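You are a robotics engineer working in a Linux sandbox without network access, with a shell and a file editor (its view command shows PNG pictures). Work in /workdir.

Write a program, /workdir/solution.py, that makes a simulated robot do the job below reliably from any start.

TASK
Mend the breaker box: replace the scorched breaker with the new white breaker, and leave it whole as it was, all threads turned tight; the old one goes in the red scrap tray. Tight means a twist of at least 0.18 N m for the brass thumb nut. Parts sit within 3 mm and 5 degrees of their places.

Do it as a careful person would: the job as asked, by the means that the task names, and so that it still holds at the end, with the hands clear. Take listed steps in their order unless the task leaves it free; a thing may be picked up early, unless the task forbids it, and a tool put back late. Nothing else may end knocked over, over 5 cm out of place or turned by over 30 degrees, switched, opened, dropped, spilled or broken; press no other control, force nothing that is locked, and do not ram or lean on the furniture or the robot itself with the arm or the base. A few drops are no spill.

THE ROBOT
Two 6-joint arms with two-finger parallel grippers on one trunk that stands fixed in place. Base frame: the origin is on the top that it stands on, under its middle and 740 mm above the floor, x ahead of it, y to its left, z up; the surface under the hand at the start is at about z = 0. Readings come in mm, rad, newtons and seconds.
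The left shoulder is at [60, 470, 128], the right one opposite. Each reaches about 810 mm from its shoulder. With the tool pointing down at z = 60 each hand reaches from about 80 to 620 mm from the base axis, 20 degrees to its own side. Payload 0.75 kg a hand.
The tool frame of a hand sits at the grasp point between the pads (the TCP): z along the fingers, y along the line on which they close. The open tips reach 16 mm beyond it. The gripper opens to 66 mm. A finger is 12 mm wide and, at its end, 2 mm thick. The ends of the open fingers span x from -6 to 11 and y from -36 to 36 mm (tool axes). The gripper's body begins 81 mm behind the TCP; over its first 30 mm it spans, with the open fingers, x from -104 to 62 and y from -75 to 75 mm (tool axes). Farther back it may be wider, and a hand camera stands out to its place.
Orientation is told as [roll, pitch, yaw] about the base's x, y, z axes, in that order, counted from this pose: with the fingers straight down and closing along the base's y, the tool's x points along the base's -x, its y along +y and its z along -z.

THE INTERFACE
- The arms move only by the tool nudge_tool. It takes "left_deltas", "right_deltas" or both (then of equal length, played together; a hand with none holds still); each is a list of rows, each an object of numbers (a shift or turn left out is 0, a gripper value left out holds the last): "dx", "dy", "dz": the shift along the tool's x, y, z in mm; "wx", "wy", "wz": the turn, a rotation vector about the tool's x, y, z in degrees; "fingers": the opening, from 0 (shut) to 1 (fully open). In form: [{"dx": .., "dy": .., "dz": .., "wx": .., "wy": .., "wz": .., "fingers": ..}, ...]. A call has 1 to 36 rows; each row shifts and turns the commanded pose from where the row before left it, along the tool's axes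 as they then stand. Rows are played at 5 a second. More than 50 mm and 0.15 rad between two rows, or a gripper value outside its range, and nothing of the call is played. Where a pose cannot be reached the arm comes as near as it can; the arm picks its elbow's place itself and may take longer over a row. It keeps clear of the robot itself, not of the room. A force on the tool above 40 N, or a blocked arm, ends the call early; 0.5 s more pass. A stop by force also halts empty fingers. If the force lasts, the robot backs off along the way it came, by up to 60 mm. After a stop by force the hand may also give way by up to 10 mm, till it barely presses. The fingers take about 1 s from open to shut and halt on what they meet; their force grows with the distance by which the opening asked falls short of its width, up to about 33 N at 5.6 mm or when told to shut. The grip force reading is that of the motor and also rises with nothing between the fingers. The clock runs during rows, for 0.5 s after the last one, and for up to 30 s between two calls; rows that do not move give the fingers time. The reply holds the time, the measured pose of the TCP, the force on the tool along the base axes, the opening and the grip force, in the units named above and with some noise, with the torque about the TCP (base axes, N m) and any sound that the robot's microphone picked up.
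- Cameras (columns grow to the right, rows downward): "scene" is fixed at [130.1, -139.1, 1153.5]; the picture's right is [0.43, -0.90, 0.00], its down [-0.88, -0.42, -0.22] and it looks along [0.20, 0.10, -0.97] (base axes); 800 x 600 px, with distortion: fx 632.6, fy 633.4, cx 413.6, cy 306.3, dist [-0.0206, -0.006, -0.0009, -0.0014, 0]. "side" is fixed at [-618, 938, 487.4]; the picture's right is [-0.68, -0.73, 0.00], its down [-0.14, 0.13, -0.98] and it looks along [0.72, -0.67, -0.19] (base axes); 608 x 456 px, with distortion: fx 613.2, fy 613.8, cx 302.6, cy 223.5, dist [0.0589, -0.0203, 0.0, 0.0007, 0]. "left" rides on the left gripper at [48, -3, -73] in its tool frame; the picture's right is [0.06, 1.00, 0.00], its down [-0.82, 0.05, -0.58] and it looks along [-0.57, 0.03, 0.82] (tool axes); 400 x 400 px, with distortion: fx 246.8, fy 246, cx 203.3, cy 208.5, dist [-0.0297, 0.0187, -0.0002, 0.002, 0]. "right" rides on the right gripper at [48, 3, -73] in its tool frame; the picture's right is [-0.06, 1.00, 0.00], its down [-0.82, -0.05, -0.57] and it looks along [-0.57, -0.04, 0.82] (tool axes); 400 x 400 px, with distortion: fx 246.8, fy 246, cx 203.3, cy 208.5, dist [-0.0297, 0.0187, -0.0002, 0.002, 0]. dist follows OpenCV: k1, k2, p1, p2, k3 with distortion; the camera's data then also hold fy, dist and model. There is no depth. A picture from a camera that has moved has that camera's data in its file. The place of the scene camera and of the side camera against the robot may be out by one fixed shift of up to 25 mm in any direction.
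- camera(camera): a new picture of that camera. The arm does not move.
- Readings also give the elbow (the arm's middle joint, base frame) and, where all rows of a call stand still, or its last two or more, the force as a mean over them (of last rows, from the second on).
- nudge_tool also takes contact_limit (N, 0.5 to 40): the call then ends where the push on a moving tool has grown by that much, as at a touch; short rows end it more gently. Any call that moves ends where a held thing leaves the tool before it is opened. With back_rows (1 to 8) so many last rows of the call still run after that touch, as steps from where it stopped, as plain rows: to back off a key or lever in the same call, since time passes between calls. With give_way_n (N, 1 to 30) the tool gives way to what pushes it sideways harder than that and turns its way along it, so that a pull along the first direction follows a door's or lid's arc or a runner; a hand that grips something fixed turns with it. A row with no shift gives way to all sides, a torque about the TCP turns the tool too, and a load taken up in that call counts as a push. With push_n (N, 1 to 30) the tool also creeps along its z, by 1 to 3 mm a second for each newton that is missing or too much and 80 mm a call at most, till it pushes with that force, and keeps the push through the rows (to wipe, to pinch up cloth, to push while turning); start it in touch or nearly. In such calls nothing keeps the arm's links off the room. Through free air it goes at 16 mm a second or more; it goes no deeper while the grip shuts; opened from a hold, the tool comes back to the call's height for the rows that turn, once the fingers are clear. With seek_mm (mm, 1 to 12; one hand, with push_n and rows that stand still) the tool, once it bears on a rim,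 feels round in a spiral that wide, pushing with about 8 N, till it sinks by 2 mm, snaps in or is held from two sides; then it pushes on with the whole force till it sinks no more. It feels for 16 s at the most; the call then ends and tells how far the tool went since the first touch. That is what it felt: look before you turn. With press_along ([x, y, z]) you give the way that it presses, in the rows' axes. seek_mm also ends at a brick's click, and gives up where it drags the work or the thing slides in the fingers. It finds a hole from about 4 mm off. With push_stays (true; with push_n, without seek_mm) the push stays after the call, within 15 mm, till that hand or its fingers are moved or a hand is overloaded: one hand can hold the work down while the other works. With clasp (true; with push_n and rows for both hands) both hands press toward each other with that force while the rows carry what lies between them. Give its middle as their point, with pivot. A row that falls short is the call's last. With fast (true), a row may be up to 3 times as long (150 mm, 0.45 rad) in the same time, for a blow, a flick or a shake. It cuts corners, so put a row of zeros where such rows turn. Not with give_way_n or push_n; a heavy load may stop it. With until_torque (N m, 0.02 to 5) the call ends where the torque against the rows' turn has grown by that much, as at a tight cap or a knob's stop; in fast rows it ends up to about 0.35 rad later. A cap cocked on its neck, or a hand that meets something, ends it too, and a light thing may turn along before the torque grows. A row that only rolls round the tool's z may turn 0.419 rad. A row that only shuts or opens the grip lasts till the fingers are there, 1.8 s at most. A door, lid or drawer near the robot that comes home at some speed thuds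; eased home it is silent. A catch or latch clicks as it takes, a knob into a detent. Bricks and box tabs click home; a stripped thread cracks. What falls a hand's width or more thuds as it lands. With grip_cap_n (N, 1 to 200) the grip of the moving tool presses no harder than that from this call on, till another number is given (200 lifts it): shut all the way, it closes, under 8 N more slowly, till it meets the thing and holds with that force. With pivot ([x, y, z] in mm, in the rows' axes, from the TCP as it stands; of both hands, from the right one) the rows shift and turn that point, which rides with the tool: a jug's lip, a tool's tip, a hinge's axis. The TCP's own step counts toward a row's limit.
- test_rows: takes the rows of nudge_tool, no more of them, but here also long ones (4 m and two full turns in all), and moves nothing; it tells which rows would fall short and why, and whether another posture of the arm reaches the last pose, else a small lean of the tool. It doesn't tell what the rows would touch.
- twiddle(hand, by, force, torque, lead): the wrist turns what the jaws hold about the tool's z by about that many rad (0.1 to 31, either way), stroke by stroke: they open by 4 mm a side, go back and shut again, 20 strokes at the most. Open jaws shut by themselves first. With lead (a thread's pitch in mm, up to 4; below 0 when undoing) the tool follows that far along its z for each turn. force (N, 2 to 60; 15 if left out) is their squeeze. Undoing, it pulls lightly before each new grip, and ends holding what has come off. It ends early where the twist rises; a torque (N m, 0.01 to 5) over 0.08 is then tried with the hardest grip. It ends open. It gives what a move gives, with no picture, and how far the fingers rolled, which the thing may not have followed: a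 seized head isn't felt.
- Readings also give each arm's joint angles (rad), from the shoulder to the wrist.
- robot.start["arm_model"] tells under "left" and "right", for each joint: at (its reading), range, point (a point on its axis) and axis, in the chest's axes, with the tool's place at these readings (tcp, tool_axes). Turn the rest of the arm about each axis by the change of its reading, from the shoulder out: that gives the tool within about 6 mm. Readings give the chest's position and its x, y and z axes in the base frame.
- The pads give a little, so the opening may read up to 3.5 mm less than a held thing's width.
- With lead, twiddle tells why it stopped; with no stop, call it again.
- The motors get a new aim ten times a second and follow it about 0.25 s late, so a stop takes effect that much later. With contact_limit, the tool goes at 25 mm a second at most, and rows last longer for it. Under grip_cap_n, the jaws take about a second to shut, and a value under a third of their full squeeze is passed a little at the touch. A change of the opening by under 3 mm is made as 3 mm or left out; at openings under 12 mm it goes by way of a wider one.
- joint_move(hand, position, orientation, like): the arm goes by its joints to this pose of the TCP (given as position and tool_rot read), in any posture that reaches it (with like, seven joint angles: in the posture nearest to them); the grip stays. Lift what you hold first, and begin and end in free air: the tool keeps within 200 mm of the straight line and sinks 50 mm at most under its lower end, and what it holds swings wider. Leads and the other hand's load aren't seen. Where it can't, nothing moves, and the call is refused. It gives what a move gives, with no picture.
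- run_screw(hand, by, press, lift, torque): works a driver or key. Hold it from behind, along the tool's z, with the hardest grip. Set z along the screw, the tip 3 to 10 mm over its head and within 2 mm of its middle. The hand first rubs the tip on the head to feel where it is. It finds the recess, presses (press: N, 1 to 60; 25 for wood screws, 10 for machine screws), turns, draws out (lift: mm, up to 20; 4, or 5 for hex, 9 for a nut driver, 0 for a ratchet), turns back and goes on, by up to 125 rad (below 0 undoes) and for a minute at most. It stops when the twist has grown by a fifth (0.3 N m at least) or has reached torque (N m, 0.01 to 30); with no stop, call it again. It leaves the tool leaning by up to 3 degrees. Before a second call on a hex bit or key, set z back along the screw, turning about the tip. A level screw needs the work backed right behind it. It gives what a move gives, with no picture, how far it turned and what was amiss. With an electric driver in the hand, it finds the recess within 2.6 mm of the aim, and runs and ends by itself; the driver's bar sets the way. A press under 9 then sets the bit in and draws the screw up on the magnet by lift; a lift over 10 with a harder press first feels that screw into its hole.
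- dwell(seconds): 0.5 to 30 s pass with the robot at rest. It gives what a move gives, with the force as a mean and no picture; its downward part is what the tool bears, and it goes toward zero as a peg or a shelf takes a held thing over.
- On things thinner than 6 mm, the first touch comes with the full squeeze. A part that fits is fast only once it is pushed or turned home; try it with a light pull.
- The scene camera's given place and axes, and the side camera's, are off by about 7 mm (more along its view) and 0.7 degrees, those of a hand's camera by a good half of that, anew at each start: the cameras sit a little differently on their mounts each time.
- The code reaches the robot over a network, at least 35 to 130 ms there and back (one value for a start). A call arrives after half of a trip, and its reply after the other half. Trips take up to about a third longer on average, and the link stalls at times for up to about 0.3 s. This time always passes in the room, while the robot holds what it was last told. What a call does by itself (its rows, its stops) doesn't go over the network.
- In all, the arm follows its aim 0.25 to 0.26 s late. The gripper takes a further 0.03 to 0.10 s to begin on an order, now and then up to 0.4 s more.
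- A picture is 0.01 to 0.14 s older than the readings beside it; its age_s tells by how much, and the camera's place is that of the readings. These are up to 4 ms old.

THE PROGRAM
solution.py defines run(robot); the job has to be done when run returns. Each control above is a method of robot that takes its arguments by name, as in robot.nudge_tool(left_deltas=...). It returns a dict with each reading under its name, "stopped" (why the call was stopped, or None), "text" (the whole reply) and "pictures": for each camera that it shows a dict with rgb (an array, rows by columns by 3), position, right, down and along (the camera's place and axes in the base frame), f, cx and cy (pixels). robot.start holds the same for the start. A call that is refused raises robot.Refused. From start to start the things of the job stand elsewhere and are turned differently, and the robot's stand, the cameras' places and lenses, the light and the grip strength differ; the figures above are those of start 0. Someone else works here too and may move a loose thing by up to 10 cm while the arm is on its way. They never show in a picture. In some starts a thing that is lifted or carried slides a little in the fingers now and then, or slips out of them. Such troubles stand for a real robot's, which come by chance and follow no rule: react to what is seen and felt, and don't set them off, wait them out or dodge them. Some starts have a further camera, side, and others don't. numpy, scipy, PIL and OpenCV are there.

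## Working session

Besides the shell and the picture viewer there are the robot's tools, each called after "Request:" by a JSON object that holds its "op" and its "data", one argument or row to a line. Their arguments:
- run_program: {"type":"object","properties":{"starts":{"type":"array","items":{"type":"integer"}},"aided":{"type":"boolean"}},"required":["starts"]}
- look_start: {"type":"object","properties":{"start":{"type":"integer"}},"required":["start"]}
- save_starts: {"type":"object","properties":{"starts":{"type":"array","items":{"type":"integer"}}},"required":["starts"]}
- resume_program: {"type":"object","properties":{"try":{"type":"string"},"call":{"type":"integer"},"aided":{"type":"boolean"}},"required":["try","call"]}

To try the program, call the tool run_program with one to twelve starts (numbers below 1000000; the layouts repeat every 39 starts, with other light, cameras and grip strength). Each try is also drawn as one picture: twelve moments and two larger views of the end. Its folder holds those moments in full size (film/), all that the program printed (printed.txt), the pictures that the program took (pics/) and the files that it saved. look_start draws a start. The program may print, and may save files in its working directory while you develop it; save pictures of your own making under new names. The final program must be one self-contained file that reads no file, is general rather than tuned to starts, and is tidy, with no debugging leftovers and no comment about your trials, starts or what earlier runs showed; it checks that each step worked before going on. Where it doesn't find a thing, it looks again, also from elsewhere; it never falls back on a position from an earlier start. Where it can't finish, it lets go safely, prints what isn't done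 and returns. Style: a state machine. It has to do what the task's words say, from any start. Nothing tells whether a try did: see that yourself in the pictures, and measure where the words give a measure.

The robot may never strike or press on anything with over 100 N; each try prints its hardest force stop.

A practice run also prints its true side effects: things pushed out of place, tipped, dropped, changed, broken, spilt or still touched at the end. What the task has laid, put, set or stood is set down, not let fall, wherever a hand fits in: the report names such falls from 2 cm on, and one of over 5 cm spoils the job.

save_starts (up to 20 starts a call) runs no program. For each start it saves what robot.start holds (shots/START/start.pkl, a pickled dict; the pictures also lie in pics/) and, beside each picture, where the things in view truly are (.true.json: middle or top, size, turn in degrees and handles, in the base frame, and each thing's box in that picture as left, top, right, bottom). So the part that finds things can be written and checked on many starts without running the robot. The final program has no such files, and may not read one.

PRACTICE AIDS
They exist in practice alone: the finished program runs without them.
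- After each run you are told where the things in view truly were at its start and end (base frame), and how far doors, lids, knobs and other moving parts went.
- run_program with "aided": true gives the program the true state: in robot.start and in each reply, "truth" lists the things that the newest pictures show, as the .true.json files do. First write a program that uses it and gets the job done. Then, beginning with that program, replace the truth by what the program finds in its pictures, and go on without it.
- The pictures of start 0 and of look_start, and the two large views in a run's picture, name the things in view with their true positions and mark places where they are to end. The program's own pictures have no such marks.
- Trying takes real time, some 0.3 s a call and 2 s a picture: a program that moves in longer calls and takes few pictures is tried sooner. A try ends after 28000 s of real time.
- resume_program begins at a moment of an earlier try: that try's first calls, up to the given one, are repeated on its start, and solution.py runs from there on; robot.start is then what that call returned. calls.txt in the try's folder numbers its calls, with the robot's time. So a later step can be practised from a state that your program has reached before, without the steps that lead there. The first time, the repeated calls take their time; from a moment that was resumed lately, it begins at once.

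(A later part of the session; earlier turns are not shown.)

```bash
cd /workdir; cat dev/job.py
```

```text
# --------------------------------------------------------------------------
# The job.
# --------------------------------------------------------------------------
FULL_GRIP = 200.0
NUT_OPENING = 34.0
STROKE = 324.0                                         # degrees that the wrist turns a nut at a time
SEATED, TIGHT = 0.17, 0.33                             # N m at the wrist, its friction included
HAND_DOUBT = spread(3, 1.5)
SLIDE_DOUBT = spread((0.05, 0.05, 3), 0.05)             # of a load, about the pads
GRASP_DOUBT = spread((0.5, 0.3, 3), (1, 0.7, 0.5))
KNOCKED_DOUBT = spread((0.5, 0.3, 3), (1, 4, 0.5))
LEANING_DOUBT = spread((1, 0.3, 3), (0.5, 8, 0.5))
BUSBAR_LEANS = (-14, 14, -28, 28)
STUCK = 11.5                                           # N at the hand; this much begins to lift the whole box
SKID = 4.5                                             # a hand that goes so far sideways as it presses is off its mark
STUD_TIPS = 18.0                                       # a cover that sticks higher stands on the studs
EDGE_GAP = 11.0                                        # the busbar is set on its pins and slid to lean on the board
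MOST_MISSES, MOST_TROUBLES, MOST_STEPS = 4, 24, 400

Hold = collections.namedtuple("Hold", "hand grip opening place effort")      # a way to take a part that lies at a place


class Job:
    """The state machine.  Each state is a method that does one step, checks it and returns the next state."""

    def __init__(self, robot):
        self.robot, self.bench = robot, Bench()
        self.hands = {side: Hand(robot, side) for side in ("left", "right")}
        self.hand, self.part = self.hands["right"], None       # the hand at work, and what it works on
        self.prepared = False
        self.scene_fix = pose()                                # corrects the given place of the scene camera
        self.false_pops = 0                                    # those heard with no part loose, less those not heard
        self.box_missed, self.box_checked = 0, False           # close looks in a row that did not show the box
        self.steps, self.troubles = 0, 0

    @property
    def slack_catches(self):
        """How many more catches were heard to open than should be open."""
        return sum(hand.pops - hand.snaps for hand in self.hands.values()) - self.false_pops - self.bench.open_catches()

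    def step(self, state):
        self.steps += 1
        try:
            return self.give_up() if self.steps == MOST_STEPS else state()
        except (Trouble, self.robot.Refused) as trouble:
            print("Trouble: %s." % trouble)
            self.troubles += 1
            if state == self.give_up or self.steps >= MOST_STEPS:
                return self.report
            return self.recover if self.troubles < MOST_TROUBLES else self.give_up

    # ---- states ----

    def choose(self):
        bench, hand = self.bench, self.hand
        if not self.prepared:
            return self.prepare
        if bench.box is None:
            return self.find_box
        if self.box_missed > 1:
            return self.check_box
        if hand.load is not None:
            self.part = hand.load
            if self.part is bench.old and hand is self.own_hand(self.part) and not bench.tray.lost:
                return self.scrap
            tries = MOST_MISSES if abs(math.degrees(hand.slip()[4])) < 10 else 1
            fits = hand.grip.fitting and hand is self.own_hand(self.part) and self.part.misses < tries
            return self.insert if fits and self.part is bench.due() is not bench.old else self.park
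        self.part = next((thing for thing in (*bench.parts, bench.tray) if thing.lost), None)
        if self.part is not None:
            return self.search
        self.part = next((part for part in bench.parts if part.astray), None)
        if self.part is not None:
            return self.take
        if self.slack_catches > 0 and bench.old.done:
            return self.fasten
        self.part = bench.due()
        if self.part is None:
            return self.finish
        if self.part.is_nut and self.part.seat is not None:
            if bench.old.seat is None:
                return self.screw_down
            if not self.part.loosened:
                return self.unscrew
        return self.take

    def prepare(self):
        """Learn where each camera sits on its hand."""
        for hand in self.hands.values():
            self.use(hand)
            side = np.sign(hand.arm.shoulder[1])
            for x, y, z in ((310, 440, 290), (330, 250, 220), (180, 220, 220)):
                hand.travel(hand_pose(x, side * y, z, 0))
                if hand.find_camera():
                    break
            else:
                raise Trouble("the %s camera does not show its fingers" % hand.side)
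        self.prepared = True
        return self.choose

    def find_box(self):
        """The hand's camera tells where the box is, the scene camera how it is turned."""
        bench, overview = self.bench, self.overview()
        seen = self.find(bench.case)
        rough = flat(*seen[:2, 3], 0, yaw_of(seen))
        guesses = [rough @ turned(z=yaw) for yaw in (-6, -3, 0, 3, 6)]
        above = align(overview, bench.case.solid, guesses, spread((25, 25, 15), (0.7, 0.7, 4)), 60, [(BOARD, rough)])
        level = flat(0, 0, 0, yaw_of(above.pose if merit(above) > 0.45 else rough))
        tcp = self.hand.pose[:3, 3]
        middle = tcp + apply(level, seen[:3, :3].T @ (seen[:3, 3] - tcp))
        bench.case.place = pose((*middle[:2], 0)) @ level
        self.hand.correct(bench.box @ inv(seen) @ self.hand.pose)
        if merit(above) > 0.45:
            self.scene_fix = bench.box @ inv(above.pose) @ self.scene_fix
        return self.choose

    def check_box(self):
        """The hand's camera has lost the box: see from above whether it has been moved; if that was no help, seek it anew."""
        bench, overview = self.bench, self.overview()
        bench.case.solid = bench.assembly()
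        guesses = [bench.box @ turned(z=yaw) for yaw in range(-30, 31, 5)]
        found = align(overview, bench.case.solid, guesses, spread((25, 25, 1), (0.3, 0.3, 4)), 120, [(BOARD, bench.box)])
        if self.box_checked and self.hand.load is None:
            bench.case.lose(bench.box)
        elif merit(found) > 0.45 and max(apart(found.pose, bench.box)) > 5:
            bench.case.place = flat(*found.pose[:2, 3], 0, yaw_of(found.pose))
        self.hand.correct(self.hand.reading)
        self.box_missed, self.box_checked = 0, bench.box is not None
        return self.choose

    def search(self):
        self.bench.note(self.part, self.find(self.part))
        return self.choose

    def unscrew(self):
        nut = self.part
        self.go_to_nut(nut)
        for _ in range(max(1, math.ceil((THREAD_LENGTH + 0.25 - nut.height) * 360 / STROKE))):
            self.stroke(nut, -STROKE, FULL_GRIP if nut.height < 0.8 else 22)
        self.leave_nut(nut)
        if nut.height < THREAD_LENGTH - 1.2:
            raise Trouble("the %s has not come up" % nut.name)
        nut.loosened = True
        return self.choose

    def take(self):
        bench, part = self.bench, self.part
        hand, grip, opening = self.plan_grip(part)
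        planned = bench.pose_of(part)
        self.use(hand)
        hand.travel(backed(planned @ grip.pose, 60))
        hand.open(opening)
        for distance, height in ((60, 12), (26, 4), (0, 1.5)):
            goal = hand.reach(backed(bench.pose_of(part) @ grip.pose, distance))[0]
            hand.move(goal, step=6 + distance / 3)
            view = self.look(wide=distance == 60)
            if part.seat is None:
                self.spot(part, view, needed=distance > 0)
                if max(apart(planned, part.place)) > 20:
                    hand.move(backed(hand.pose, 60 - distance))
                    return self.choose
            if distance < 60:
                hand.settle(hand.reach(backed(bench.pose_of(part) @ grip.pose, distance))[0], 0.8, height)
        hand.grip, hand.grasp = grip, inv(hand.pose) @ bench.pose_of(part)
        hand.share, hand.jolted, hand.knocked = 0.0, True, False
        hand.shut(FULL_GRIP)
        if not hand.holds():
            raise Trouble("the grip on the %s is not right" % part.name)
        return self.lift

    def lift(self):
        hand, part = self.hand, self.part
        start, seat, place = hand.pose, part.seat, part.place
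        hand.load, part.seat, part.place, part.astray, part.misses = part, None, None, False, 0
        if not self.pull(20):
            hand.load, part.seat, part.place, part.loosened = None, seat, place, False
            raise Trouble("the %s does not come up" % part.name)
        if seat is not None:
            hand.move(raised(start, max(part.entry + 10, 40) - (seat[2, 3] - part.home[2, 3])), step=8)
        self.look()
        return self.choose

    def park(self):
        bench, hand, part = self.bench, self.hand, self.part
        spot = self.plan_spot(part)
        hand.travel(spot @ inv(hand.grasp))
        self.look(wide=True)
        try:
            hand.move(hand.reach(raised(spot, 24) @ inv(hand.grasp))[0], step=10, contact_limit=20)
        except Trouble:
            if hand.holds():
                bench.strangers.append((STRANGER, pose(spot[:3, 3])))
            raise
        self.look()
        self.touch_down(spot)
        leaning = part is bench.busbar and tilt_of(spot) < 40
        if leaning:
            hand.push(2, bench.box[:3, 0], rows=14)
        self.let_go(part, relax=not leaning)
        if leaning or tilt_of(spot) < 25:
            self.confirm(part)
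        else:
            part.lose(part.place)                              # it may roll or topple
        return self.choose

    def scrap(self):
        bench, hand, part = self.bench, self.hand, self.part
        hand.travel(self.plan_spot(part, to_tray=True) @ inv(hand.grasp) @ pose((35, 0, 0)))
        self.spot(bench.tray, self.look(wide=True))
        bench.note(bench.tray, bench.tray.place)
        spot = self.plan_spot(part, to_tray=True)
        hand.move(hand.reach(raised(spot, 45) @ inv(hand.grasp))[0], step=15)
        self.look()
        self.touch_down(spot)
        self.let_go(part)
        self.check_tray()
        return self.choose

    def insert(self):
        hand, part = self.hand, self.part
        part.misses += 1
        self.false_pops += min(self.slack_catches, 0)
        hand.travel(self.over_home(part.entry + 18))
        self.look(wide=True)
        hand.move(self.over_home(part.entry + 20), step=10)
        for height, across in ((18, 1.2), (10, 0.8), (5, 0.5), (5, 0.5)):
            self.look(needed=True)
            hand.settle(self.over_home(part.entry + height), across, 2.0, across, hand.grasp[:3, 3])
        if self.sink():
            return self.press_home
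        if part is not self.bench.cover or self.load_height() < STUD_TIPS:
            hand.push(6, seek_mm=2)
            if self.sink():
                return self.press_home
        hand.move(raised(hand.pose, part.entry + 12 - self.load_height()), step=6, free=False)
        raise Trouble("the %s does not go into its place" % part.name)

    def press_home(self):
        bench, hand, part = self.bench, self.hand, self.part
        caught = part.catch is not None and self.press(-1)
        if part.catch is None:
            hand.push(2 if part.is_nut else 4, rows=12)
        if not caught and not part.is_nut:
            self.look()
            if self.load_height() > (6 if part.catch is None else 2.5):
                raise Trouble("the %s does not go home" % part.name)
        self.let_go(part)
        if part.is_nut:
            part.place, part.seat = None, raised(part.home, THREAD_LENGTH)
            return self.choose
        hand.move(hand.reach(backed(hand.pose, 25), hand.angles)[0], step=10)
        hand.open(FULL_OPENING)
        if part.catch is None:
            self.confirm(part)
        else:
            part.place, part.seat = None, part.home
            self.measure(part)
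            if part.height > 2.5:
                part.lose(bench.pose_of(part))
        if part.seat is None or part.catch is None and part.height > 1.0:
            raise Trouble("the %s is not home" % part.name)
        part.seat, part.done = raised(part.seat, -part.height), True
        return self.choose

    def fasten(self):
        """A catch has opened that should be shut: see that the breakers are in line, and press each part that has one."""
        bench, covered = self.bench, self.bench.cover.seat is not None
        for part in (*bench.neighbours, bench.new, bench.busbar):
            if not part.done or covered and part is bench.busbar:
                continue
            self.use(self.own_hand(part))
            hand, goal = self.hand, bench.pose_of(part) @ hand_pose(*part.catch, 90) @ pose(-TIPS)
            hand.travel(backed(goal, 50))
            hand.open(FULL_OPENING)
            view = self.look(wide=True, needed=True)
            if not covered and part is not bench.busbar:
                part.place, part.seat = bench.pose_of(part), None
                self.spot(part, view)
                bench.note(part, part.place)
                if part.seat is None:
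                    return self.choose
            hand.open(0)
            hand.move(backed(goal, 12), step=8)
            self.look()
            hand.settle(backed(goal, 8), 1.0, 2.5, 1.5, TIPS)
            hand.push(2, rows=10)
            self.press(self.slack_catches - 1)
            hand.move(backed(goal, 30), step=6)
            part.seat = part.home
            if self.slack_catches <= 0:
                return self.choose
        self.false_pops += self.slack_catches
        return self.choose

    def screw_down(self):
        """Whole strokes while the nut is well above the cover, then steps that feel for it."""
        nut = self.part
        self.go_to_nut(nut)
        reckoned = nut.height
        for _ in range(12):
            if nut.height > (2.1 if reckoned > 2.1 else 3.2):
                self.stroke(nut, STROKE, 22)
                reckoned -= STROKE / 360
            else:
                self.grip_nut(nut, -STROKE / 2, 22)
                if self.turn_until(SEATED, [3, 3, 6] + [10] * 31, 1):
                    return self.tighten
            self.release_nut(nut)
        raise Trouble("the %s does not go down" % nut.name)

    def tighten(self):
        hand, nut = self.hand, self.part
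        self.release_nut(nut)
        self.grip_nut(nut, -20, FULL_GRIP, pose((-2.5, 0, 2)))
        tight = self.turn_until(TIGHT, [3] * 15, 2)
        hand.call(hand.relax_rows())
        self.leave_nut(nut)
        if not tight or nut.height > 1.5:
            raise Trouble("the %s is not tight" % nut.name)
        nut.done = True
        return self.choose

    def recover(self):
        """Let go of what is fast, note what was lost, and draw back."""
        hand = self.hand
< truncated lines 326-431 >
...(found.pose, thing.middle)
                if nearer and np.linalg.norm(point - aimed_at) < 30:
                    return found.pose
        raise Trouble("the %s was not found" % thing.name)

    def viewpoint(self, point, height, ahead=15):
        """A pose from which the hand at work sees a point of the table, at least so far ahead of its fingers."""
        poses = [flat(*point[:2], 0, self.hand.heading(point) + yaw) @ hand_pose(-back, 0, height, 0)
                 for back in (ahead, 85, 140) for yaw in sorted(range(-150, 151, 30), key=abs)]
        poses = [T for T in poses if math.hypot(*T[:2, 3]) > 200]
        return next((T for lean in (0, 20) for T in poses if self.hand.reaches(T, lean)), self.hand.pose)

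    def spot(self, thing, view, needed=True):
        """Correct the place of a loose thing; it counts as lost if it is needed and not there."""
        others, reach = self.bench.scene(thing) + self.hand.carried, 25 if needed else 5
        if thing is self.bench.busbar:
            found = track_lean(view, thing.solid, thing.place, spread(3, (2, 8, 3)), reach, others,
                               thing.place @ pose(thing.middle), BUSBAR_LEANS if thing.last_seen is not None else ())
        else:
            yaws = (-8, 0, 8) if thing.last_seen is None else (-8, 0, 8, 180)
            tilt = 1 if (thing.is_nut or thing is self.bench.tray) and tilt_of(thing.place) < 25 else 4
            found = track(view, thing.solid, thing.place, spread((6, 6, 3), (tilt, tilt, 6)), reach, others,
                          pose(apply(thing.place, thing.middle)), [(0, 0, yaw) for yaw in yaws])
        if found.share > 0.45 and found.count > 22:
            thing.place = found.pose
        elif needed:
            thing.lose(thing.place)
            raise Trouble("the %s is not where it was" % thing.name)

    def confirm(self, part):
        """See that a part stays as it was left."""
        self.spot(part, self.look())
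        self.bench.note(part, part.place)

    def check_tray(self):
        bench = self.bench
        self.use(self.nearest_hand(bench.tray.place[:3, 3]))
        self.hand.travel(self.viewpoint(bench.tray.place[:3, 3], 190))
        self.hand.open(FULL_OPENING)
        view, bench.old.done = self.look(wide=True), False
        for thing in (bench.tray, bench.old):
            self.spot(thing, view)
            bench.note(thing, thing.place)

    def measure(self, part):
        """Correct how high a part sits over its home."""
        bench, view = self.bench, self.look(needed=True)
        found = track(view, part.solid, bench.pose_of(part), spread((0.5, 0.5, 3), 0.3), 5, bench.scene(part), enough=0.6)
        if found.share < 0.4:
            part.lose(bench.pose_of(part))
            raise Trouble("the %s is not in its place" % part.name)
        part.seat = raised(part.home, (inv(bench.box @ part.home) @ found.pose)[2, 3])

    # ---- planning ----

    def nearest_hand(self, point):
        return min(self.hands.values(), key=lambda hand: hand.distance(point))

    def own_hand(self, part):
        return self.nearest_hand((self.bench.box @ part.home)[:3, 3])

    def plan_grip(self, part):
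        """The hand, the grip and the opening with which to take a part."""
        if part.seat is not None:
            grip = next(g for g in part.grips if g.lean == part.lean and abs(wrap(hand_yaw(g.pose) - part.yaw)) < 1)
            return self.own_hand(part), grip, NUT_OPENING if part.is_nut else grip.width + 14
        best = self.best_grip(part, part.place)
        if best is None:
            part.lose(part.place)
            raise Trouble("the %s cannot be gripped as it lies" % part.name)
        part.place = best.place
        return best.hand, best.grip, best.opening

    def best_grip(self, part, lies):
        """The best way to take a part that lies so, or None."""
        own, options = self.own_hand(part), []
        bare, close, wide = (self.bench.relief(margin, part) for margin in (0, 2, 8))
        sunk = np.clip(bare.at(apply(lies, [part.middle]))[0] - apply(lies, part.corners)[:, 2].min(), 0, 12)
        for place, (grip, effort) in itertools.product(part.alike(lies), zip(part.grips, part.efforts)):
            goal = raised(place, sunk) @ grip.pose
            if hand_tilt(goal) > 50 or abs(goal[2, 1]) > 0.4:
                continue
            for spare, relief, room, penalty in ((14, wide, 1, 0), (14, close, 1, 6), (7, close, 1, 14), (7, bare, -GRAZE, 40)):
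                points = hand_points(grip.width + spare)
                if min(relief.room(apply(backed(goal, back), points)) for back in (0, 15, 30, 45)) > room:
                    for hand in self.hands.values():
                        cost = effort + penalty + 0.3 * hand_tilt(goal) + 40 * abs(goal[2, 1]) + 30 * (hand is not own)
                        cost += 0.03 * abs(wrap(hand_yaw(goal) - hand.heading(goal[:3, 3])))
                        options.append((cost, goal, Hold(hand, grip, grip.width + spare, place, effort)))
                    break
        for _, goal, hold in sorted(options, key=lambda option: option[0]):
            if hold.hand.reaches(goal, most=6) and hold.hand.reaches(backed(goal, 60), most=16):
                return hold
        return None

    def plan_spot(self, part, to_tray=False):
        """The pose in which to set the load down: upright if the grip allows, else so that the next grip is a better one."""
        hand, near = self.hand, self.bench.relief(2 if part is self.bench.busbar else 8)
        points, second_best = hand_points(hand.grip.width + 14), None

        def feasible(spot):
            goal = spot @ inv(hand.grasp)
            return ((to_tray or 270 < self.own_hand(part).distance(goal[:3, 3]) < 545) and hand_tilt(goal) < 54
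                    and near.room(apply(goal, points)) > -GRAZE and hand.reaches(goal) and hand.reaches(raised(goal, 60), 10))

        for spots in self.tray_spots(part) if to_tray else self.parking_spots(part):
            for spot in itertools.islice(filter(feasible, spots), 0, 600, 10):
                if to_tray or tilt_of(spot) < 20:
                    return spot
                following = self.best_grip(part, spot)
                if following is not None and following.effort < 35 + tilt_of(spot):
                    return spot
                second_best = spot if second_best is None else second_best
        if second_best is None:
            self.bench.strangers, part.misses = [], 0
            raise Trouble("there is no room for the %s" % part.name)
        return second_best

    def tray_spots(self, part):
        """For each way that the load can lie, its poses in the tray."""
        hand, tray = self.hand, self.bench.tray.place
        for lying in part.lyings_from(hand.grasp):
            yaw = yaw_of(hand.pose @ hand.grasp @ inv(lying)) - yaw_of(tray)
            yield [tray @ flat(0, 0, TRAY_FLOOR, yaw + change) @ lying for change in sorted(range(-180, 180, 30), key=abs)]

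    def parking_spots(self, part):
        """For each way that the load can lie, its poses on bare ground.  The busbar stands only if it leans on the board."""
        bench, hand, bare = self.bench, self.hand, self.bench.relief()
        if part is bench.busbar:
            places = sorted(range(-350, 351, 10), key=lambda y: abs(y - part.parking[1]))
            for tilt, yaw in ((6, 0), (3, 0), (1, 0), *itertools.product((15, 24, 34), (0, 180))):
                lying = turned(y=tilt) @ turned(z=yaw)
                spots = (bench.box @ pose((BOARD_FRONT - EDGE_GAP - 0.2 * tilt, y, 0)) @ lying for y in places)
                yield (spot for spot in spots if bare.is_level(apply(spot, part.shell) - 28 * bench.box[:3, 0], 10))
        for lying in part.lyings_from(hand.grasp):
            if part is not bench.busbar or tilt_of(lying) > 40:
                yaw = yaw_of(hand.pose @ hand.grasp @ inv(lying))
                spots = (flat(*point, yaw + change) @ lying for point, change in bench.free_spots(apply(bench.box, part.parking)))
                yield (spot for spot in spots if all(bare.is_level(apply(spot, part.shell), margin) for margin in part.margins))

    # ---- handling ----

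    def use(self, hand):
        if hand is not self.hand:
            self.rest()
            self.hand = hand

    def rest(self):
        goal = hand_pose(310, math.copysign(440, self.hand.arm.shoulder[1]), 290, 0)
        if apart(self.hand.pose, goal)[0] > 40:
            self.hand.travel(goal, rest=1)

    def touch_down(self, spot):
        hand = self.hand
        hand.settle(raised(spot, 20) @ inv(hand.grasp), 1.5, 3.5, 1.5, hand.grasp[:3, 3])
        hand.move(raised(spot, 8) @ inv(hand.grasp), step=4, free=False)
        for _ in range(4):
            height = hand.pose[2, 3]
            hand.push(2, rows=10)
            if hand.pose[2, 3] > height - 13:
                return
        raise Trouble("the %s does not come to rest" % hand.load.name)

    def pull(self, height):
        """Lift the load, more briskly if a catch holds it; tells whether it came, and goes back if not."""
        hand, start = self.hand, self.hand.pose
        for step in (3,) if hand.load.catch is None else (3, 12, 24):
            hand.move(hand.reach(raised(start, height), hand.angles)[0], step=step, free=False)
            rise = hand.pose[2, 3] - start[2, 3]
            if not hand.holds() or rise > (height - 6 if -hand.force[2] > STUCK else 5):
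                return True
            hand.move(start, step=3, free=False)
        hand.call(hand.relax_rows())
        return False

    def press(self, slack):
        """Push harder and harder till no more than so many catches are slack, and ease off; tells whether that came."""
        hand, start = self.hand, self.hand.pose
        for force in (10, 16, 23, 30):
            if self.slack_catches > slack:
                hand.push(force)
                if np.linalg.norm((hand.pose - start)[:2, 3]) > SKID:
                    raise Trouble("the %s hand skids" % hand.side)
        hand.push(1)
        return self.slack_catches <= slack

    def let_go(self, part, relax=True):
        """Open and draw back."""
        hand = self.hand
        if not hand.holds():
            raise Trouble("the %s has slipped out" % part.name)
        part.place, part.last_seen = hand.pose @ hand.grasp, None
        if relax:
            hand.call(hand.relax_rows())
        hand.open(NUT_OPENING if part.is_nut else hand.grip.width + 14)
        hand.move(hand.reach(backed(hand.pose, 30), hand.angles)[0], step=6, rest=1)

    def over_home(self, height):
        """The pose of the hand that holds its load so high over its home."""
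        return raised(self.bench.box @ self.hand.load.home, height) @ inv(self.hand.grasp)

    def load_height(self):
        return (inv(self.bench.box @ self.hand.load.home) @ self.hand.pose @ self.hand.grasp)[2, 3]

    def sink(self):
        """Lower the load toward its home in short steps, keeping it in line; tells whether it got down."""
        hand, stalls, lead, looked = self.hand, 0, np.zeros(3), self.load_height()
        floor = 10 if hand.load.is_nut else 4
        while stalls < 4 and not (stalls and hand.force[2] > 8) and self.load_height() > floor + 1:
            if self.load_height() < looked - 28:
                self.look()
                looked = self.load_height()
            height = self.load_height()
            off = hand.miss(self.over_home(height), hand.grasp[:3, 3])[:3]
            lead = np.clip(0.85 * lead + 0.7 * (off - np.clip(off, -0.9, 0.9)), -4, 4)
            hand.adjust(pose(lead) @ self.over_home(max(height - 4, floor - 1) - 2 * stalls), spread((0.5, 0.5, 1.2), 0.5),
                        hand.grasp[:3, 3], free=False)
            stalls = stalls + 1 if self.load_height() > height - 0.8 else 0
        return self.load_height() < floor + 2.5

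    def over_nut(self, nut, height, yaw=None):
        """The pose of the hand on the axis of a nut; its roll stays as it is unless a yaw is given."""
        yaw = hand_yaw(inv(self.bench.box) @ self.hand.pose) if yaw is None else yaw
        return self.bench.pose_of(nut) @ hand_pose(0, 0, height, yaw)

    def go_to_nut(self, nut):
        self.use(self.own_hand(nut))
        hand = self.hand
        hand.travel(self.over_nut(nut, 80, nut.yaw), rest=1)
        hand.open(NUT_OPENING)
        self.look(wide=True, needed=True)
        hand.move(self.over_nut(nut, 46, nut.yaw), step=15)
        self.measure(nut)
        hand.settle(self.over_nut(nut, 42), 0.8, 4)
        hand.move(self.over_nut(nut, 23), step=5)
        hand.settle(self.over_nut(nut, 22.5) @ pose((0.7, 0, 0)), 1.0, 1.5, 1.2)

    def release_nut(self, nut):
        """Open, roll to where the camera faces the breakers, and measure the nut."""
        hand = self.hand
        hand.open(NUT_OPENING)
        self.roll_round(nut, wrap(hand.wrist + hand_yaw(inv(self.bench.box) @ hand.pose) - nut.yaw))
        self.measure(nut)

    def leave_nut(self, nut):
        hand = self.hand
        hand.open(NUT_OPENING)
        hand.move(backed(hand.pose, 24), step=6)
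        hand.move(self.over_nut(nut, 46, nut.yaw), rest=1)
        self.measure(nut)

    def roll_round(self, nut, wrist):
        """Roll the open hand round a nut, between it and the breakers, to an angle of the wrist."""
        hand = self.hand
        if apart(hand.pose, self.over_nut(nut, 21.5))[0] > 7:
            raise Trouble("the hand has come off the %s" % nut.name)
        rows = hand.relax_rows() + [hand.fingers_row(NUT_OPENING)] + hand.roll_rows(wrist - hand.wrist)
        if hand.call(rows, until_torque=0.3):
            raise Trouble("the fingers do not pass round the %s" % nut.name)

    def grip_nut(self, nut, wrist, force, offset=pose()):
        hand = self.hand
        self.roll_round(nut, wrist)
        hand.settle(self.over_nut(nut, 21.5) @ offset, 1.0, 1.5, 1.2)
        hand.shut(force)
        if abs(hand.width - 24.5) > 3:
            raise Trouble("the grip on the %s is not right" % nut.name)

    def stroke(self, nut, degrees, force):
        """Grip a nut and turn it clockwise."""
        self.grip_nut(nut, -degrees / 2, force)
        if self.hand.call(self.hand.roll_rows(degrees)):
            raise Trouble("the %s does not turn freely" % nut.name)
        nut.seat = raised(nut.home, np.clip(nut.height - degrees / 360, 0, THREAD_LENGTH))

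    def turn_until(self, twist, steps, readings):
        """Turn the held nut by these steps, till the mean of the last readings reaches a twist; tells whether it did."""
        hand, felt = self.hand, [0.0] * readings
        for step in steps:
            hand.call(hand.roll_rows(step) + [STILL] * 2)
            felt.append(hand.twist)
            if np.mean(felt[-readings:]) > twist:
                return True
        return False


def run(robot):
    job = Job(robot)
    state = job.choose
    while state is not None:
        state = job.step(state)
```

```bash
cd /workdir; sed -n 320,435p dev/job.py
```

```text
        nut.done = True
        return self.choose

    def recover(self):
        """Let go of what is fast, note what was lost, and draw back."""
        hand = self.hand
        hand.call(hand.relax_rows() + [STILL] * 3)
        hand.jolted = hand.knocked = True
        if hand.load is not None and (not hand.holds() or apart(hand.pose, self.over_home(0))[0] < 2.5):
            hand.load.lose(hand.pose @ hand.grasp)
            hand.load = None
        if hand.load is None:
            hand.open(hand.width + 10)
        if hand.pose[2, 3] < CRUISE + 20:
            way_out = backed(hand.pose, 30) if hand.load is None else raised(hand.pose, 30)
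            hand.move(hand.reach(way_out, hand.angles)[0], step=6, free=False)
        return self.choose

    def give_up(self):
        """Set down what is held, at a parking place or else right below, and draw back."""
        hand = self.hand
        if hand.load is not None and hand.holds():
            self.part = hand.load
            try:
                self.park()
            except Trouble:
                for _ in range(3 * (hand.load is not None)):
                    hand.push(3, rows=30)
        hand.open(hand.width + 10)
        self.rest()
        return self.report

    def finish(self):
        """See that the scorched breaker still lies in the tray, and clear the hands."""
        self.check_tray()
        self.rest()
        return self.report if self.bench.old.done else self.choose

    def report(self):
        left = [part.name for part in self.bench.parts if not part.done]
        print("Not done: the %s." % ", the ".join(left) if left else "The breaker box is mended.")
        return None

    # ---- looking ----

    def look(self, wide=False, needed=False):
        """A picture from the hand at work.  It corrects the lie of the load and, if it shows the box, the hand's pose."""
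        bench, hand = self.bench, self.hand
        view = hand.look()
        if hand.load is not None:
            if not hand.holds():
                raise Trouble("the %s has slipped out" % hand.load.name)
            self.follow_load(view)
        if bench.box is not None:
            others = [(BOARD, bench.box), *bench.loose(), *hand.carried]
            found = track(view, bench.assembly(), bench.box, spread(10, 4) if wide else HAND_DOUBT, 45 if wide else 12,
                          others, hand.pose, [(0, 0, yaw) for yaw in (-4, 0, 4)], enough=0.66)
            if found.share > 0.5 and found.count > (60 if needed else 140):
                hand.correct(bench.box @ inv(found.pose) @ hand.pose)
                view.camera, self.box_missed, self.box_checked = hand.pose @ hand.mount, 0, False
            elif needed:
                self.box_missed += 1
                raise Trouble("the box is not seen clearly")
        return view

    def follow_load(self, view):
        """Correct how the load lies in the hand.  It may slide down at any time, but it takes a jolt to turn it."""
        hand, part, others = self.hand, self.hand.load, self.bench.scene()
        pads, drops, least = hand.pose @ pose(PADS), (0, 5, 10, 15), 30 - 10 * part.is_nut
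        found = track(view, part.solid, hand.pose @ hand.grasp, SLIDE_DOUBT, 2, others, pads, drops=drops, enough=0.9 * hand.share)
        if hand.jolted or found.share < 0.9 * hand.share:
            T = hand.pose @ hand.squared_grasp()
            if part is self.bench.busbar:
                free = track_lean(view, part.solid, T, LEANING_DOUBT, 6, others, pads, BUSBAR_LEANS if hand.jolted else (), drops)
            else:
                doubt, leans = (KNOCKED_DOUBT, range(-16, 17, 8)) if hand.knocked else (GRASP_DOUBT, (0,))
                free = track(view, part.solid, T, doubt, 4, others, pads, [(0, lean, 0) for lean in leans], drops, 0.6)
            if free.count > least and free.share > found.share + (0 if hand.jolted else 0.15):
                found = free
        if found.share > 0.45 and found.count > least:
            hand.grasp, hand.share = inv(hand.pose) @ found.pose, max(found.share, hand.share)
            hand.jolted = hand.knocked = False

    def overview(self):
        """A picture from the scene camera, with the hands out of the way."""
        self.rest()
        view = View(self.robot.camera(camera="scene")["pictures"]["scene"])
        view.camera = self.scene_fix @ view.camera
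        return view

    def likely_places(self, thing):
        """Where a thing was last seen, where the scene camera shows its colour, and then all over the table."""
        bench = self.bench
        if thing.last_seen is not None:
            yield apply(thing.last_seen, thing.middle)
        view, relief = self.overview(), bench.relief(without=thing)
        for pixel in bench.patches(view, thing, bench.scene(thing))[:4]:
            yield apply(thing.borne(view, pixel, thing.lyings[0], relief), thing.middle)
        yield from lattice((200, 400), (-330, -110, 110, 330), (0,))

    def find(self, thing):
        """The pose of a thing whose place is not known; two views have to agree on it."""
        for point in self.likely_places(thing):
            self.use(self.nearest_hand(point))
            for nearer in (0, 1, 1):
                height = 125 + thing.size.max() / 2 + 30 * (1 - nearer)
                self.hand.travel(self.viewpoint(point, height, 85 if nearer and thing.is_nut else 15))
                self.hand.open(FULL_OPENING)
                found = self.bench.detect(self.look(wide=True), thing)
                if merit(found) < 0.4 + 0.07 * nearer:
                    break
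                aimed_at, point = point, apply(found.pose, thing.middle)
                if nearer and np.linalg.norm(point - aimed_at) < 30:
                    return found.pose
        raise Trouble("the %s was not found" % thing.name)
```

```bash
cd /workdir; cat dev/parts.py
```

```text
# --------------------------------------------------------------------------
# The things, in mm.  Box frame: origin on the table under the middle of the
# case, x toward the busbar, y along the row of breakers.
# --------------------------------------------------------------------------
GREY, WHITE, CREAM, SLATE = (195, 195, 195), (215, 215, 215), (215, 210, 175), (130, 130, 135)
RED, GREEN, BLUE, BLACK = (200, 55, 55), (55, 125, 60), (45, 80, 160), (50, 50, 50)
BROWN, WOOD, REDWOOD, BEAM = (95, 70, 45), (95, 55, 30), (135, 75, 50), (205, 170, 120)
BRASS, BORE, STEEL, ORANGE, SCRAP_RED = (190, 143, 50), (85, 65, 25), (165, 165, 165), (190, 90, 34), (150, 47, 42)
GLARE = (250, 160, 80)                                 # orange in full light
BOARD_TOP, BOARD_FRONT, TRAY_FLOOR = 12.0, -125.0, 4.0
GRAZE = 1.5                                            # so far the fingertips may be planned to go into the ground
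THREAD_LENGTH = 6.0                                    # of a nut, at 1 mm a turn
PADS, TIPS = np.array([[3, 0, 10.5], [3.5, 0, 16]])    # the middle of the pads and of the fingertips in the tool frame


def breaker(body, mark):
    blocks = [(-40, 40, -17.5, 17.5, 0, 43.8, body), (-22.3, 22.3, -17.5, 17.5, 43.8, 66.2, body),
              (-11.8, -4.1, -15, 15, 66.2, 72.6, mark)]
    stripe = [] if mark == BLACK else [(16.1, 19.9, -16.2, 16.2, 66.2, 66.3, mark)]
    holes_and_screws = [(x, y, 2.6, 43.8, 43.9, paint) for x, paint in ((31.2, BLACK), (-31.2, WHITE)) for y in (-9, 9)]
    return Solid(blocks + stripe, holes_and_screws)


COVER = Solid([(-72, -24, -102, 102, 27, 30, GREY), (50.4, 72, -102, 102, 27, 30, GREY),            # plate
               (-24, 50.4, 55.5, 102, 27, 30, GREY), (-24, 50.4, -102, -55.5, 27, 30, GREY),
               (-72, -70.5, -102, 102, 0, 27, GREY), (70.5, 72, -102, 102, 0, 27, GREY),            # skirt
               (-70.5, 70.5, 100.5, 102, 0, 27, GREY), (-70.5, 70.5, -102, -100.5, 0, 27, GREY),
               (24.4, 50.4, -59.2, 59.2, 43.2, 45.2, GREY), (48.4, 50.4, -59.2, 59.2, 30, 43.2, GREY),    # hood
               (24.4, 48.4, 57.2, 59.2, 30, 43.2, GREY), (24.4, 48.4, -59.2, -57.2, 30, 43.2, GREY),
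               (-54.3, -45.4, -24.2, 24.2, 30, 48, GREY)],                                          # rounded handle
              sharp=lambda x, y, z: abs(x + 50) > 5 or abs(y) > 25 or z > 47.9 and abs(y) > 24)
NUT = Solid(drums=[(0, 0, 12.5, 6, 16, BRASS), (0, 0, 6, 0, 6, BRASS), (0, 0, 2.9, -0.05, 16.05, BORE)])
BUSBAR = Solid([(-5.8, 6.8, -53, 53, 7.9, 12.9, ORANGE), (-1, 6.2, -19.7, 19.7, 12.9, 27.3, ORANGE)],
               [(0, y, 1.2, 0, 7.9, ORANGE) for y in (-45, -27, -9, 9, 27, 45)],
               sharp=lambda x, y, z: z > 8 or abs(x) > 2 or abs(y) > 50, creases=False)
CASE = Solid([(61.5, 69.8, -99.7, 99.7, 12, 41.6, REDWOOD), (-69.8, -61.5, -99.7, 99.7, 12, 41.6, REDWOOD),
              (-61.5, 61.5, 91.2, 99.7, 12, 41.6, REDWOOD), (-61.5, 61.5, -99.7, -91.2, 12, 41.6, REDWOOD),
              (-61.5, 61.5, -91.2, 91.2, 12, 19, WOOD),
              (-61, 61, 71.1, 91, 19, 68.6, BEAM), (-61, 61, -91, -71.1, 19, 68.6, BEAM)],
             [(0, y, 2.1, 68.6, 90, STEEL) for y in (-81, 81)])
TRAY = Solid([(-60, 60, -60, 60, 0, TRAY_FLOOR, SCRAP_RED)]
             + [(x, x + 2, -60, 60, 0, 33, SCRAP_RED) for x in (-60, 58)]
             + [(-60, 60, y, y + 2, 0, 33, SCRAP_RED) for y in (-60, 58)]
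             + [(x, x + 5, -65, 65, 33, 34.5, SCRAP_RED) for x in (-65, 60)]
             + [(-65, 65, y, y + 5, 33, 34.5, SCRAP_RED) for y in (-65, 60)],
             sharp=lambda x, y, z: z > 34 and max(abs(x), abs(y)) > 64 and min(abs(x), abs(y)) < 52)
BOARD = Solid([(BOARD_FRONT, 205, -400, 400, 0, BOARD_TOP, TEAL)])
CLEATS = Solid([(-81, 81, -26, 26, 12, 22, BEAM), (-26, 26, -111, 111, 12, 22, BEAM)])
BEYOND_BOARD = Solid([(192 + 30 * k, 420, -600, 600, 0, 38 + 42 * k, BLACK) for k in range(5)]
                     + [(-125, 420, 408, 600, 0, 90, BLACK)])
STRANGER = Solid(drums=[(0, 0, 30, 0, 60, BLACK)])
ROBOT_FEET = Solid(drums=[(0, 0, 52, 0, 60, BLACK), (0, 0, 30, 0, 900, BLACK)]
                   + [(20, y, 110, 0, 200, BLACK) for y in (-470, 470)])

Grip = collections.namedtuple("Grip", "pose width lean fitting")     # pose: the tool's, in the frame of the part


def grips_at(point, yaws, width, most_lean, fitting=True, short=0):
    """Ways to take a part with the pads at a point, or so far short of it; the fitting ones serve to put it into the box."""
    return [Grip(backed(hand_pose(*point, yaw) @ turned(y=lean) @ pose(-PADS), short), width, lean, fitting and abs(lean) <= 12)
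            for yaw in yaws for lean in range(-most_lean, most_lean + 1, 4)]


class Thing:
    """Something to be found.  Its lyings are the ways it can rest, the proper one first; it looks alike after a period."""

    def __init__(self, name, solid, colours, lyings=((0, 0),), period=360):
        self.name, self.solid, self.colours, self.period = name, solid, colours, period
        self.is_nut = solid is NUT
        self.corners = np.vstack(solid.hulls)
        low, high = self.corners.min(0), self.corners.max(0)
        self.middle, self.size = (low + high) / 2, high - low
        self.shell = lattice(*(np.linspace(a, b, int((b - a) / 9) + 2) for a, b in zip(low, high)))
        self.lyings = [self.rested(turned(*each)) for each in lyings]
        self.place = None                              # its pose while it lies about
        self.seat = None                               # its pose in the box frame while it is in the box
        self.last_seen = None                          # its pose when it was lost
        self.done = False

    @property
    def lost(self):
        return self.place is None and self.seat is None

    def lose(self, T):
        self.last_seen, self.place, self.seat, self.done = T, None, None, False

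    def rested(self, T):
        """T, shifted to rest on the origin."""
        return pose(-np.r_[apply(T, self.middle)[:2], apply(T, self.corners)[:, 2].min()]) @ T

    def borne(self, view, pixel, lying, relief):
        """Its pose if it lies so, with its middle at this pixel, on what is under the greater part of it."""
        ray, middle = view.rays(pixel)[0], apply(lying, self.middle)
        points = view.eye - middle + ray * ((np.arange(100, -1, -1.0) + middle[2] - view.eye[2]) / ray[2])[:, None]
        body = apply(lying, self.middle + self.size * lattice(*[np.linspace(-0.5, 0.5, 5)] * 3))
        ground = np.percentile(relief.at((points[:, None] + body).reshape(-1, 3)).reshape(len(points), -1), 70, axis=1)
        return pose(points[np.argmax(points[:, 2] <= ground + 0.01)]) @ lying


class Part(Thing):
    """A part of the box.

    home: its place in the box frame; yaw, lean: those of the hand which takes it from there; entry: the height over
    its home at which it meets the other parts; parking: where it had best wait; catch: if it snaps in, the point on its
    top at which to press it.
    """

    def __init__(self, name, solid, colours, lyings, grips, home, yaw, entry, parking, lean=0, catch=None, period=360):
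        super().__init__(name, solid, colours, lyings, period)
        self.grips, self.yaw, self.lean = grips, yaw, lean
        self.entry, self.parking, self.catch = entry, np.r_[parking, 0], catch
        self.margins = (10, 20, 32) if self.is_nut else (10,)     # of bare ground round its parking place
        self.home = self.seat = pose(home)
        self.astray = False                            # it has toppled, or it lies in the way
        self.loosened = False
        self.misses = 0                                # tries at putting it in since it was taken up

    @property
    def height(self):
        """How far over its home it sits."""
        return self.seat[2, 3] - self.home[2, 3]

    def seat_at(self, T):
        """How it sits if it is seen at this pose in the box frame; None if that is not at its home."""
        off = inv(self.home) @ T
        yaw, height = 0.0 if self.is_nut else yaw_of(off), off[2, 3]
        most_turn, most_height = (10, 11) if self.is_nut else (5, 3)
        if math.hypot(*off[:2, 3]) > 2.5 or max(tilt_of(off), abs(yaw)) > most_turn or abs(height) > most_height:
            return None
        return self.home @ flat(*off[:3, 3], yaw) if self.solid is COVER else raised(self.home, height)

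    def alike(self, T):
        """The poses that look the same as T; of a round part, the first has its x level."""
        level = math.degrees(math.atan2(-T[2, 0], T[2, 1]))
        return [T @ turned(z=level + spin) for spin in range(0, 360, 30)] if self.is_nut else [T]

    def lyings_from(self, grasp, most_lean=48):
        """The ways in which a hand that holds the part so can set it down, the most upright first."""
        held = [hand_pose(0, 0, 0, 0) @ turned(y=lean) @ grasp for lean in range(-most_lean, most_lean + 1, 2)]
        points = apply(inv(grasp), hand_points(0))
        for lying in self.lyings:
            up = lying[2, :3]
            ups = [np.r_[math.hypot(*up[:2]) * unit(T[2, :2]), up[2]] if self.is_nut else up for T in held]
            misses = [np.cross(T[:3, :3] @ each, (0, 0, 1)) if T[2, :3] @ each > 0.97 else None for T, each in zip(held, ups)]
            for size, index in sorted((np.linalg.norm(miss), k) for k, miss in enumerate(misses) if miss is not None):
                T = self.rested(pose(axes=turn(misses[index] * min(1, 0.07 / (size + 1e-9)))) @ held[index])
                if apply(T, points)[:, 2].min() > -GRAZE:
                    yield T
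                    break
        yield self.rested(held[len(held) // 2])

    def efforts(self):
        """For each grip, a measure of how much is left to do before the part can go into the box."""
        return [abs(grip.lean) if grip.fitting else 40 + tilt_of(next(self.lyings_from(inv(grip.pose), 44)))
                for grip in self.grips]


def make_nut(side, sign):
    grips = grips_at((0, 0, 10), (-90 * sign,), 24.5, 12)
    grips += [grip for z in (7.5, 11.5) for grip in grips_at((0, 0, z), (-90 * sign,), 24.5, 180, False)]
    return Part(side + " thumb nut", NUT, (BRASS, WHITE), ((0, 0), (0, 44), (0, 90), (0, 180)), grips,
                home=(0, 81 * sign, 73), yaw=-90 * sign, entry=17, parking=(0, 150 * sign))


def make_breaker(name, body, mark, y=0):
    grips = grips_at((0, 0, 54.5), (90, -90), 44.5, 92)
    grips += [grip for x in (-22, 22) for grip in grips_at((x, 0, 25), (0, 180), 35.0, 180, False)]
    return Part(name, breaker(body, mark), (body,), ((0, 0), (90, 0), (-90, 0), (0, 90), (0, -90)), grips,
                home=(0, y, 20), yaw=90, entry=72.6, parking=(0, -200), catch=(8, 0, 66.2))


def make_cover():
    return Part("cover", COVER, (GREY,), ((0, 0),), grips_at((-49.85, 0, 40), (90, -90), 9.0, 12),
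                home=(0, 0, 43), yaw=90, entry=23, parking=(-213, -145))


def make_busbar():
    grips = grips_at((3, 0, 23), (0,), 39.0, 64) + grips_at((3, 0, 23), (180,), 39.0, 64, False)
    grips += grips_at((3, 0, 22), (0, 180), 39.0, 112, False, short=3.5)
    return Part("busbar", BUSBAR, (ORANGE, GLARE), ((0, 0), (0, 54), (0, -60), (0, 90), (0, -110)), grips,
                home=(31.2, 0, 56), yaw=0, entry=8, parking=(BOARD_FRONT, 40), lean=-4, catch=(2.6, 0, 27.3),
                period=180)


class Relief:
    """The heights of things over the table, spread sideways by a margin."""
    CELL, CORNER, SHAPE = 2.0, np.array([-200.0, -720.0]), (480, 720)

    def __init__(self, placed, margin=0.0):
        self.heights = np.zeros(self.SHAPE, np.float32)
        for hull in sorted(Group(placed).hulls, key=lambda hull: hull[:, 2].max()):
            cv2.fillConvexPoly(self.heights, cv2.convexHull(self.cells(hull)[:, ::-1].copy()), float(hull[:, 2].max()))
        width = 2 * round(margin / self.CELL) + 1
        self.heights = cv2.dilate(self.heights, cv2.getStructuringElement(cv2.MORPH_ELLIPSE, (width, width)))

    def cells(self, points):
        return np.round((points[:, :2] - self.CORNER) / self.CELL).astype(np.int32)

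    def at(self, points):
        return self.heights[tuple(np.clip(self.cells(points), 0, np.subtract(self.SHAPE, 1)).T)]

    def is_level(self, points, margin):
        """Whether the ground under these points and round them is bare and of one height."""
        heights = self.at((points[:, None] + lattice(*[(-margin, 0, margin)] * 2, (0,))).reshape(-1, 3))
        return heights.min() == heights.max() <= BOARD_TOP

    def room(self, points):
        """How far these points could go down."""
        return (points[:, 2] - self.at(points)).min()


class Bench:
    """What is known of the things on the table."""
    LYING_DOUBT = spread((10, 10, 4), (5, 5, 8))
    NUT_DOUBT = spread((10, 10, 4), (1.3, 1.3, 8))

    def __init__(self):
        self.nuts = [make_nut("left", 1), make_nut("right", -1)]
        self.cover, self.busbar = make_cover(), make_busbar()
        self.old, self.new = make_breaker("scorched breaker", BROWN, BLACK), make_breaker("new breaker", WHITE, BLUE)
        self.neighbours = [make_breaker("main switch", SLATE, RED, 36), make_breaker("lighting breaker", CREAM, GREEN, -36)]
        self.parts = [*self.nuts, self.cover, self.busbar, self.old, self.new, *self.neighbours]
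        self.new.seat = None
        for part in self.neighbours:
            part.done = True
        self.tray = Thing("scrap tray", TRAY, (SCRAP_RED,), period=90)
        self.case = Thing("breaker box", self.assembly(), (GREY,))
        self.case.lyings = [raised(pose(), -BOARD_TOP)]
        self.strangers = []                            # (solid, pose) of unknown things that were felt in the way

    @property
    def box(self):
        return self.case.place

    def pose_of(self, thing):
        return thing.place if thing.seat is None else self.box @ thing.seat

    def due(self):
        """The part that the job asks for next, or None."""
        if self.old.seat is not None:
            return next(part for part in self.parts if part.seat is not None)
        order = (self.old, *self.neighbours, self.new, self.busbar, self.cover, *self.nuts[::-1])
        return next((part for part in order if not part.done), None)

    def open_catches(self):
        """How many catches are yet to be shut, once the scorched breaker is out."""
        return sum(not part.done for part in (self.busbar, self.new, *self.neighbours))

    def note(self, thing, T):
        """Take down where a thing is: in the tray, lying about, or at its home, where a catch needs a press at most."""
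        if thing is self.tray:
            thing.place = flat(*T[:2, 3], Relief([(BOARD, self.box)]).at(T[None, :3, 3])[0], yaw_of(T))
        else:
            thing.seat = thing.seat_at(inv(self.box) @ T)
            thing.place = T if thing.seat is None else None
            thing.done = thing.seat is not None and thing.catch is not None and self.old.seat is None
            resting = apply(T, thing.corners)[:, 2].min()
            thing.astray = thing.seat is None and (tilt_of(T) > 25 or resting > BOARD_TOP + 14)
        if self.old.place is not None and self.tray.place is not None:
            inside = apply(inv(self.tray.place) @ self.old.place, self.old.corners)
            self.old.done = np.abs(inside[:, :2]).max() < 66 and inside[:, 2].min() < TRAY_FLOOR + 10
            self.old.astray &= not self.old.done

    def assembly(self, without=None):
        return Group([(CASE, pose())] + [(p.solid, p.seat) for p in self.parts if p.seat is not None and p is not without])

    def loose(self, without=None):
        return [(t.solid, t.place) for t in (self.tray, *self.parts) if t.place is not None and t is not without]

    def scene(self, without=None):
        """All that is known to be in sight, as (solid, pose)."""
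        if self.box is None:
            return [(BOARD, pose((320, 0, 0)))]
        return [(BOARD, self.box), (self.assembly(without), self.box)] + self.loose(without)

    def relief(self, margin=0.0, without=None):
        fixed = [] if self.box is None else [(CLEATS, self.box), (BEYOND_BOARD, self.box), (ROBOT_FEET, pose())]
        return Relief(self.scene(without) + fixed + self.strangers, margin)

    def free_spots(self, wish):
        """Points on the table or the board, each with turns to try, the nearest to a wish first."""
        points = lattice(range(60, 501, 10), range(-400, 401, 10), (0,))
        points[:, 2] = self.relief().at(points)
        points, turns = points[points[:, 2] <= BOARD_TOP], np.arange(-180, 180, 30)
        cost = np.linalg.norm(points - wish, axis=1)[:, None] + np.abs(turns)
        return ((points[k // len(turns)], turns[k % len(turns)]) for k in cost.argsort(None))

    def patches(self, view, thing, others):
        """Pixels at which a patch of the thing's colour and size shows that is no known thing, the likeliest first."""
        known, found = Group(others), []
        level = BOARD_TOP + thing.size[2] / 2
        scale = view.focal[0] / (view.eye[2] - level) * 0.85
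        blur = max(1.5, 0.22 * thing.size.max() * scale)
        for rank, colour in enumerate(thing.colours):
            alike = [hull for hull, paint in zip(known.hulls, known.colours) if tinted(chroma(paint), colour, 0.05)]
            mask = view.shows(colour) & (view.free > 0) & ~view.shadow(alike, 2 + round(3 * scale))
            mask = cv2.morphologyEx(mask.astype(np.float32), cv2.MORPH_OPEN, np.ones((2 + round(2 * scale),) * 2))
            density = cv2.GaussianBlur(mask, (0, 0), blur) - 0.7 * cv2.GaussianBlur(mask, (0, 0), 2.5 * blur)
            peaks = (density == cv2.dilate(density, np.ones((int(2 * blur) + 3,) * 2))) & (density > 0.04)
            for row, column in np.argwhere(peaks):
                ray = view.rays((column, row))[0]
                x, y, _ = view.eye + ray * (level - view.eye[2]) / min(ray[2], -1e-3)
                if -0.4 * thing.size.max() < x < 535 and abs(y) < 500 and math.hypot(x, y) > 80:
                    found.append((rank - density[row, column], (column, row)))
        return [pixel for _, pixel in sorted(found)]

    def detect_fallen(self, view, thing, others, relief):
        """The best fit of a part that has sunk straight down from where it was lost, onto what is below."""
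        last, middle = thing.last_seen, apply(thing.last_seen, thing.middle)
        guesses = [swung(last, middle, np.radians(each)) for each in lattice(*[range(-30, 31, 15)] * 2, (-12, 0, 12))]
        guesses = [raised(T, -relief.room(apply(T, thing.solid.points))) for T in guesses]
        pivot = pose(apply(guesses[len(guesses) // 2], thing.middle))
        return align(view, thing.solid, guesses, self.LYING_DOUBT, 30, others, pivot, slack=8, keep=4)

    def detect_at(self, view, thing, pixel, relief):
        """Fits of a thing whose middle shows near a pixel, lying in each of its ways; rough ones, and these refined either way round."""
        fits, others, doubt = [], self.scene(thing), self.NUT_DOUBT if thing.is_nut else self.LYING_DOUBT
        heading = 0 if thing.last_seen is None else math.degrees(math.atan2(-thing.last_seen[0, 1], thing.last_seen[1, 1]))
        reach = 10 + 0.42 * thing.size.max()

        def attempt(lying, at, yaws, reach):
            guesses = [thing.borne(view, at, turned(z=yaw) @ lying, relief) for yaw in yaws]
            return align(view, thing.solid, guesses, doubt, reach, others, guesses[0] @ inv(lying), 6, 3)

        for lying in thing.lyings:
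            period = 12 if thing.is_nut and abs(lying[2, 2]) > 0.9 else thing.period
            rough = attempt(lying, pixel, heading + np.arange(-period / 2, period / 2, 12), reach)
            at, yaws = view.project([apply(rough.pose, thing.middle)])[0], yaw_of(rough.pose @ inv(lying)) + np.array((-4, 0, 4))
            fits += [rough] + [attempt(lying, at, yaws + spin, reach / 3) for spin in range(0, period, 180)]
        return fits

    def detect(self, view, thing):
        """The best fit of a thing anywhere in a view.  The busbar's edges look like the box's, so its colour counts too."""
        others, relief, fits = self.scene(thing), self.relief(without=thing), []
        pixels = self.patches(view, thing, others)[:3]
        if thing in self.parts and thing.last_seen is not None:
            home = self.box @ thing.home
            at_home = track(view, thing.solid, home, spread((1, 1, 4), 1.5), 4, others, drops=(0, -6))
            if at_home.share > 0.65 and at_home.count > 40 and apart(home, thing.last_seen)[0] < 150:
                return at_home
            fits.append(self.detect_fallen(view, thing, others, relief))
        if thing.last_seen is not None:
            pixels += [at for at in view.project([apply(thing.last_seen, thing.middle)]) if view.read(view.free, at[None])]
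        for pixel in pixels:
            if thing.is_nut or thing is self.busbar or all(merit(found) < 0.6 for found in fits):
                fits += self.detect_at(view, thing, pixel, relief)
        if thing is self.busbar:
            shown = view.shows(ORANGE, 0.05) | view.shows(GLARE, -0.08)
            return max(fits, key=lambda found: merit(found) * overlap(view, thing.solid, found.pose, others, shown), default=NO_FIT)
        return max(fits, key=merit, default=NO_FIT)
```

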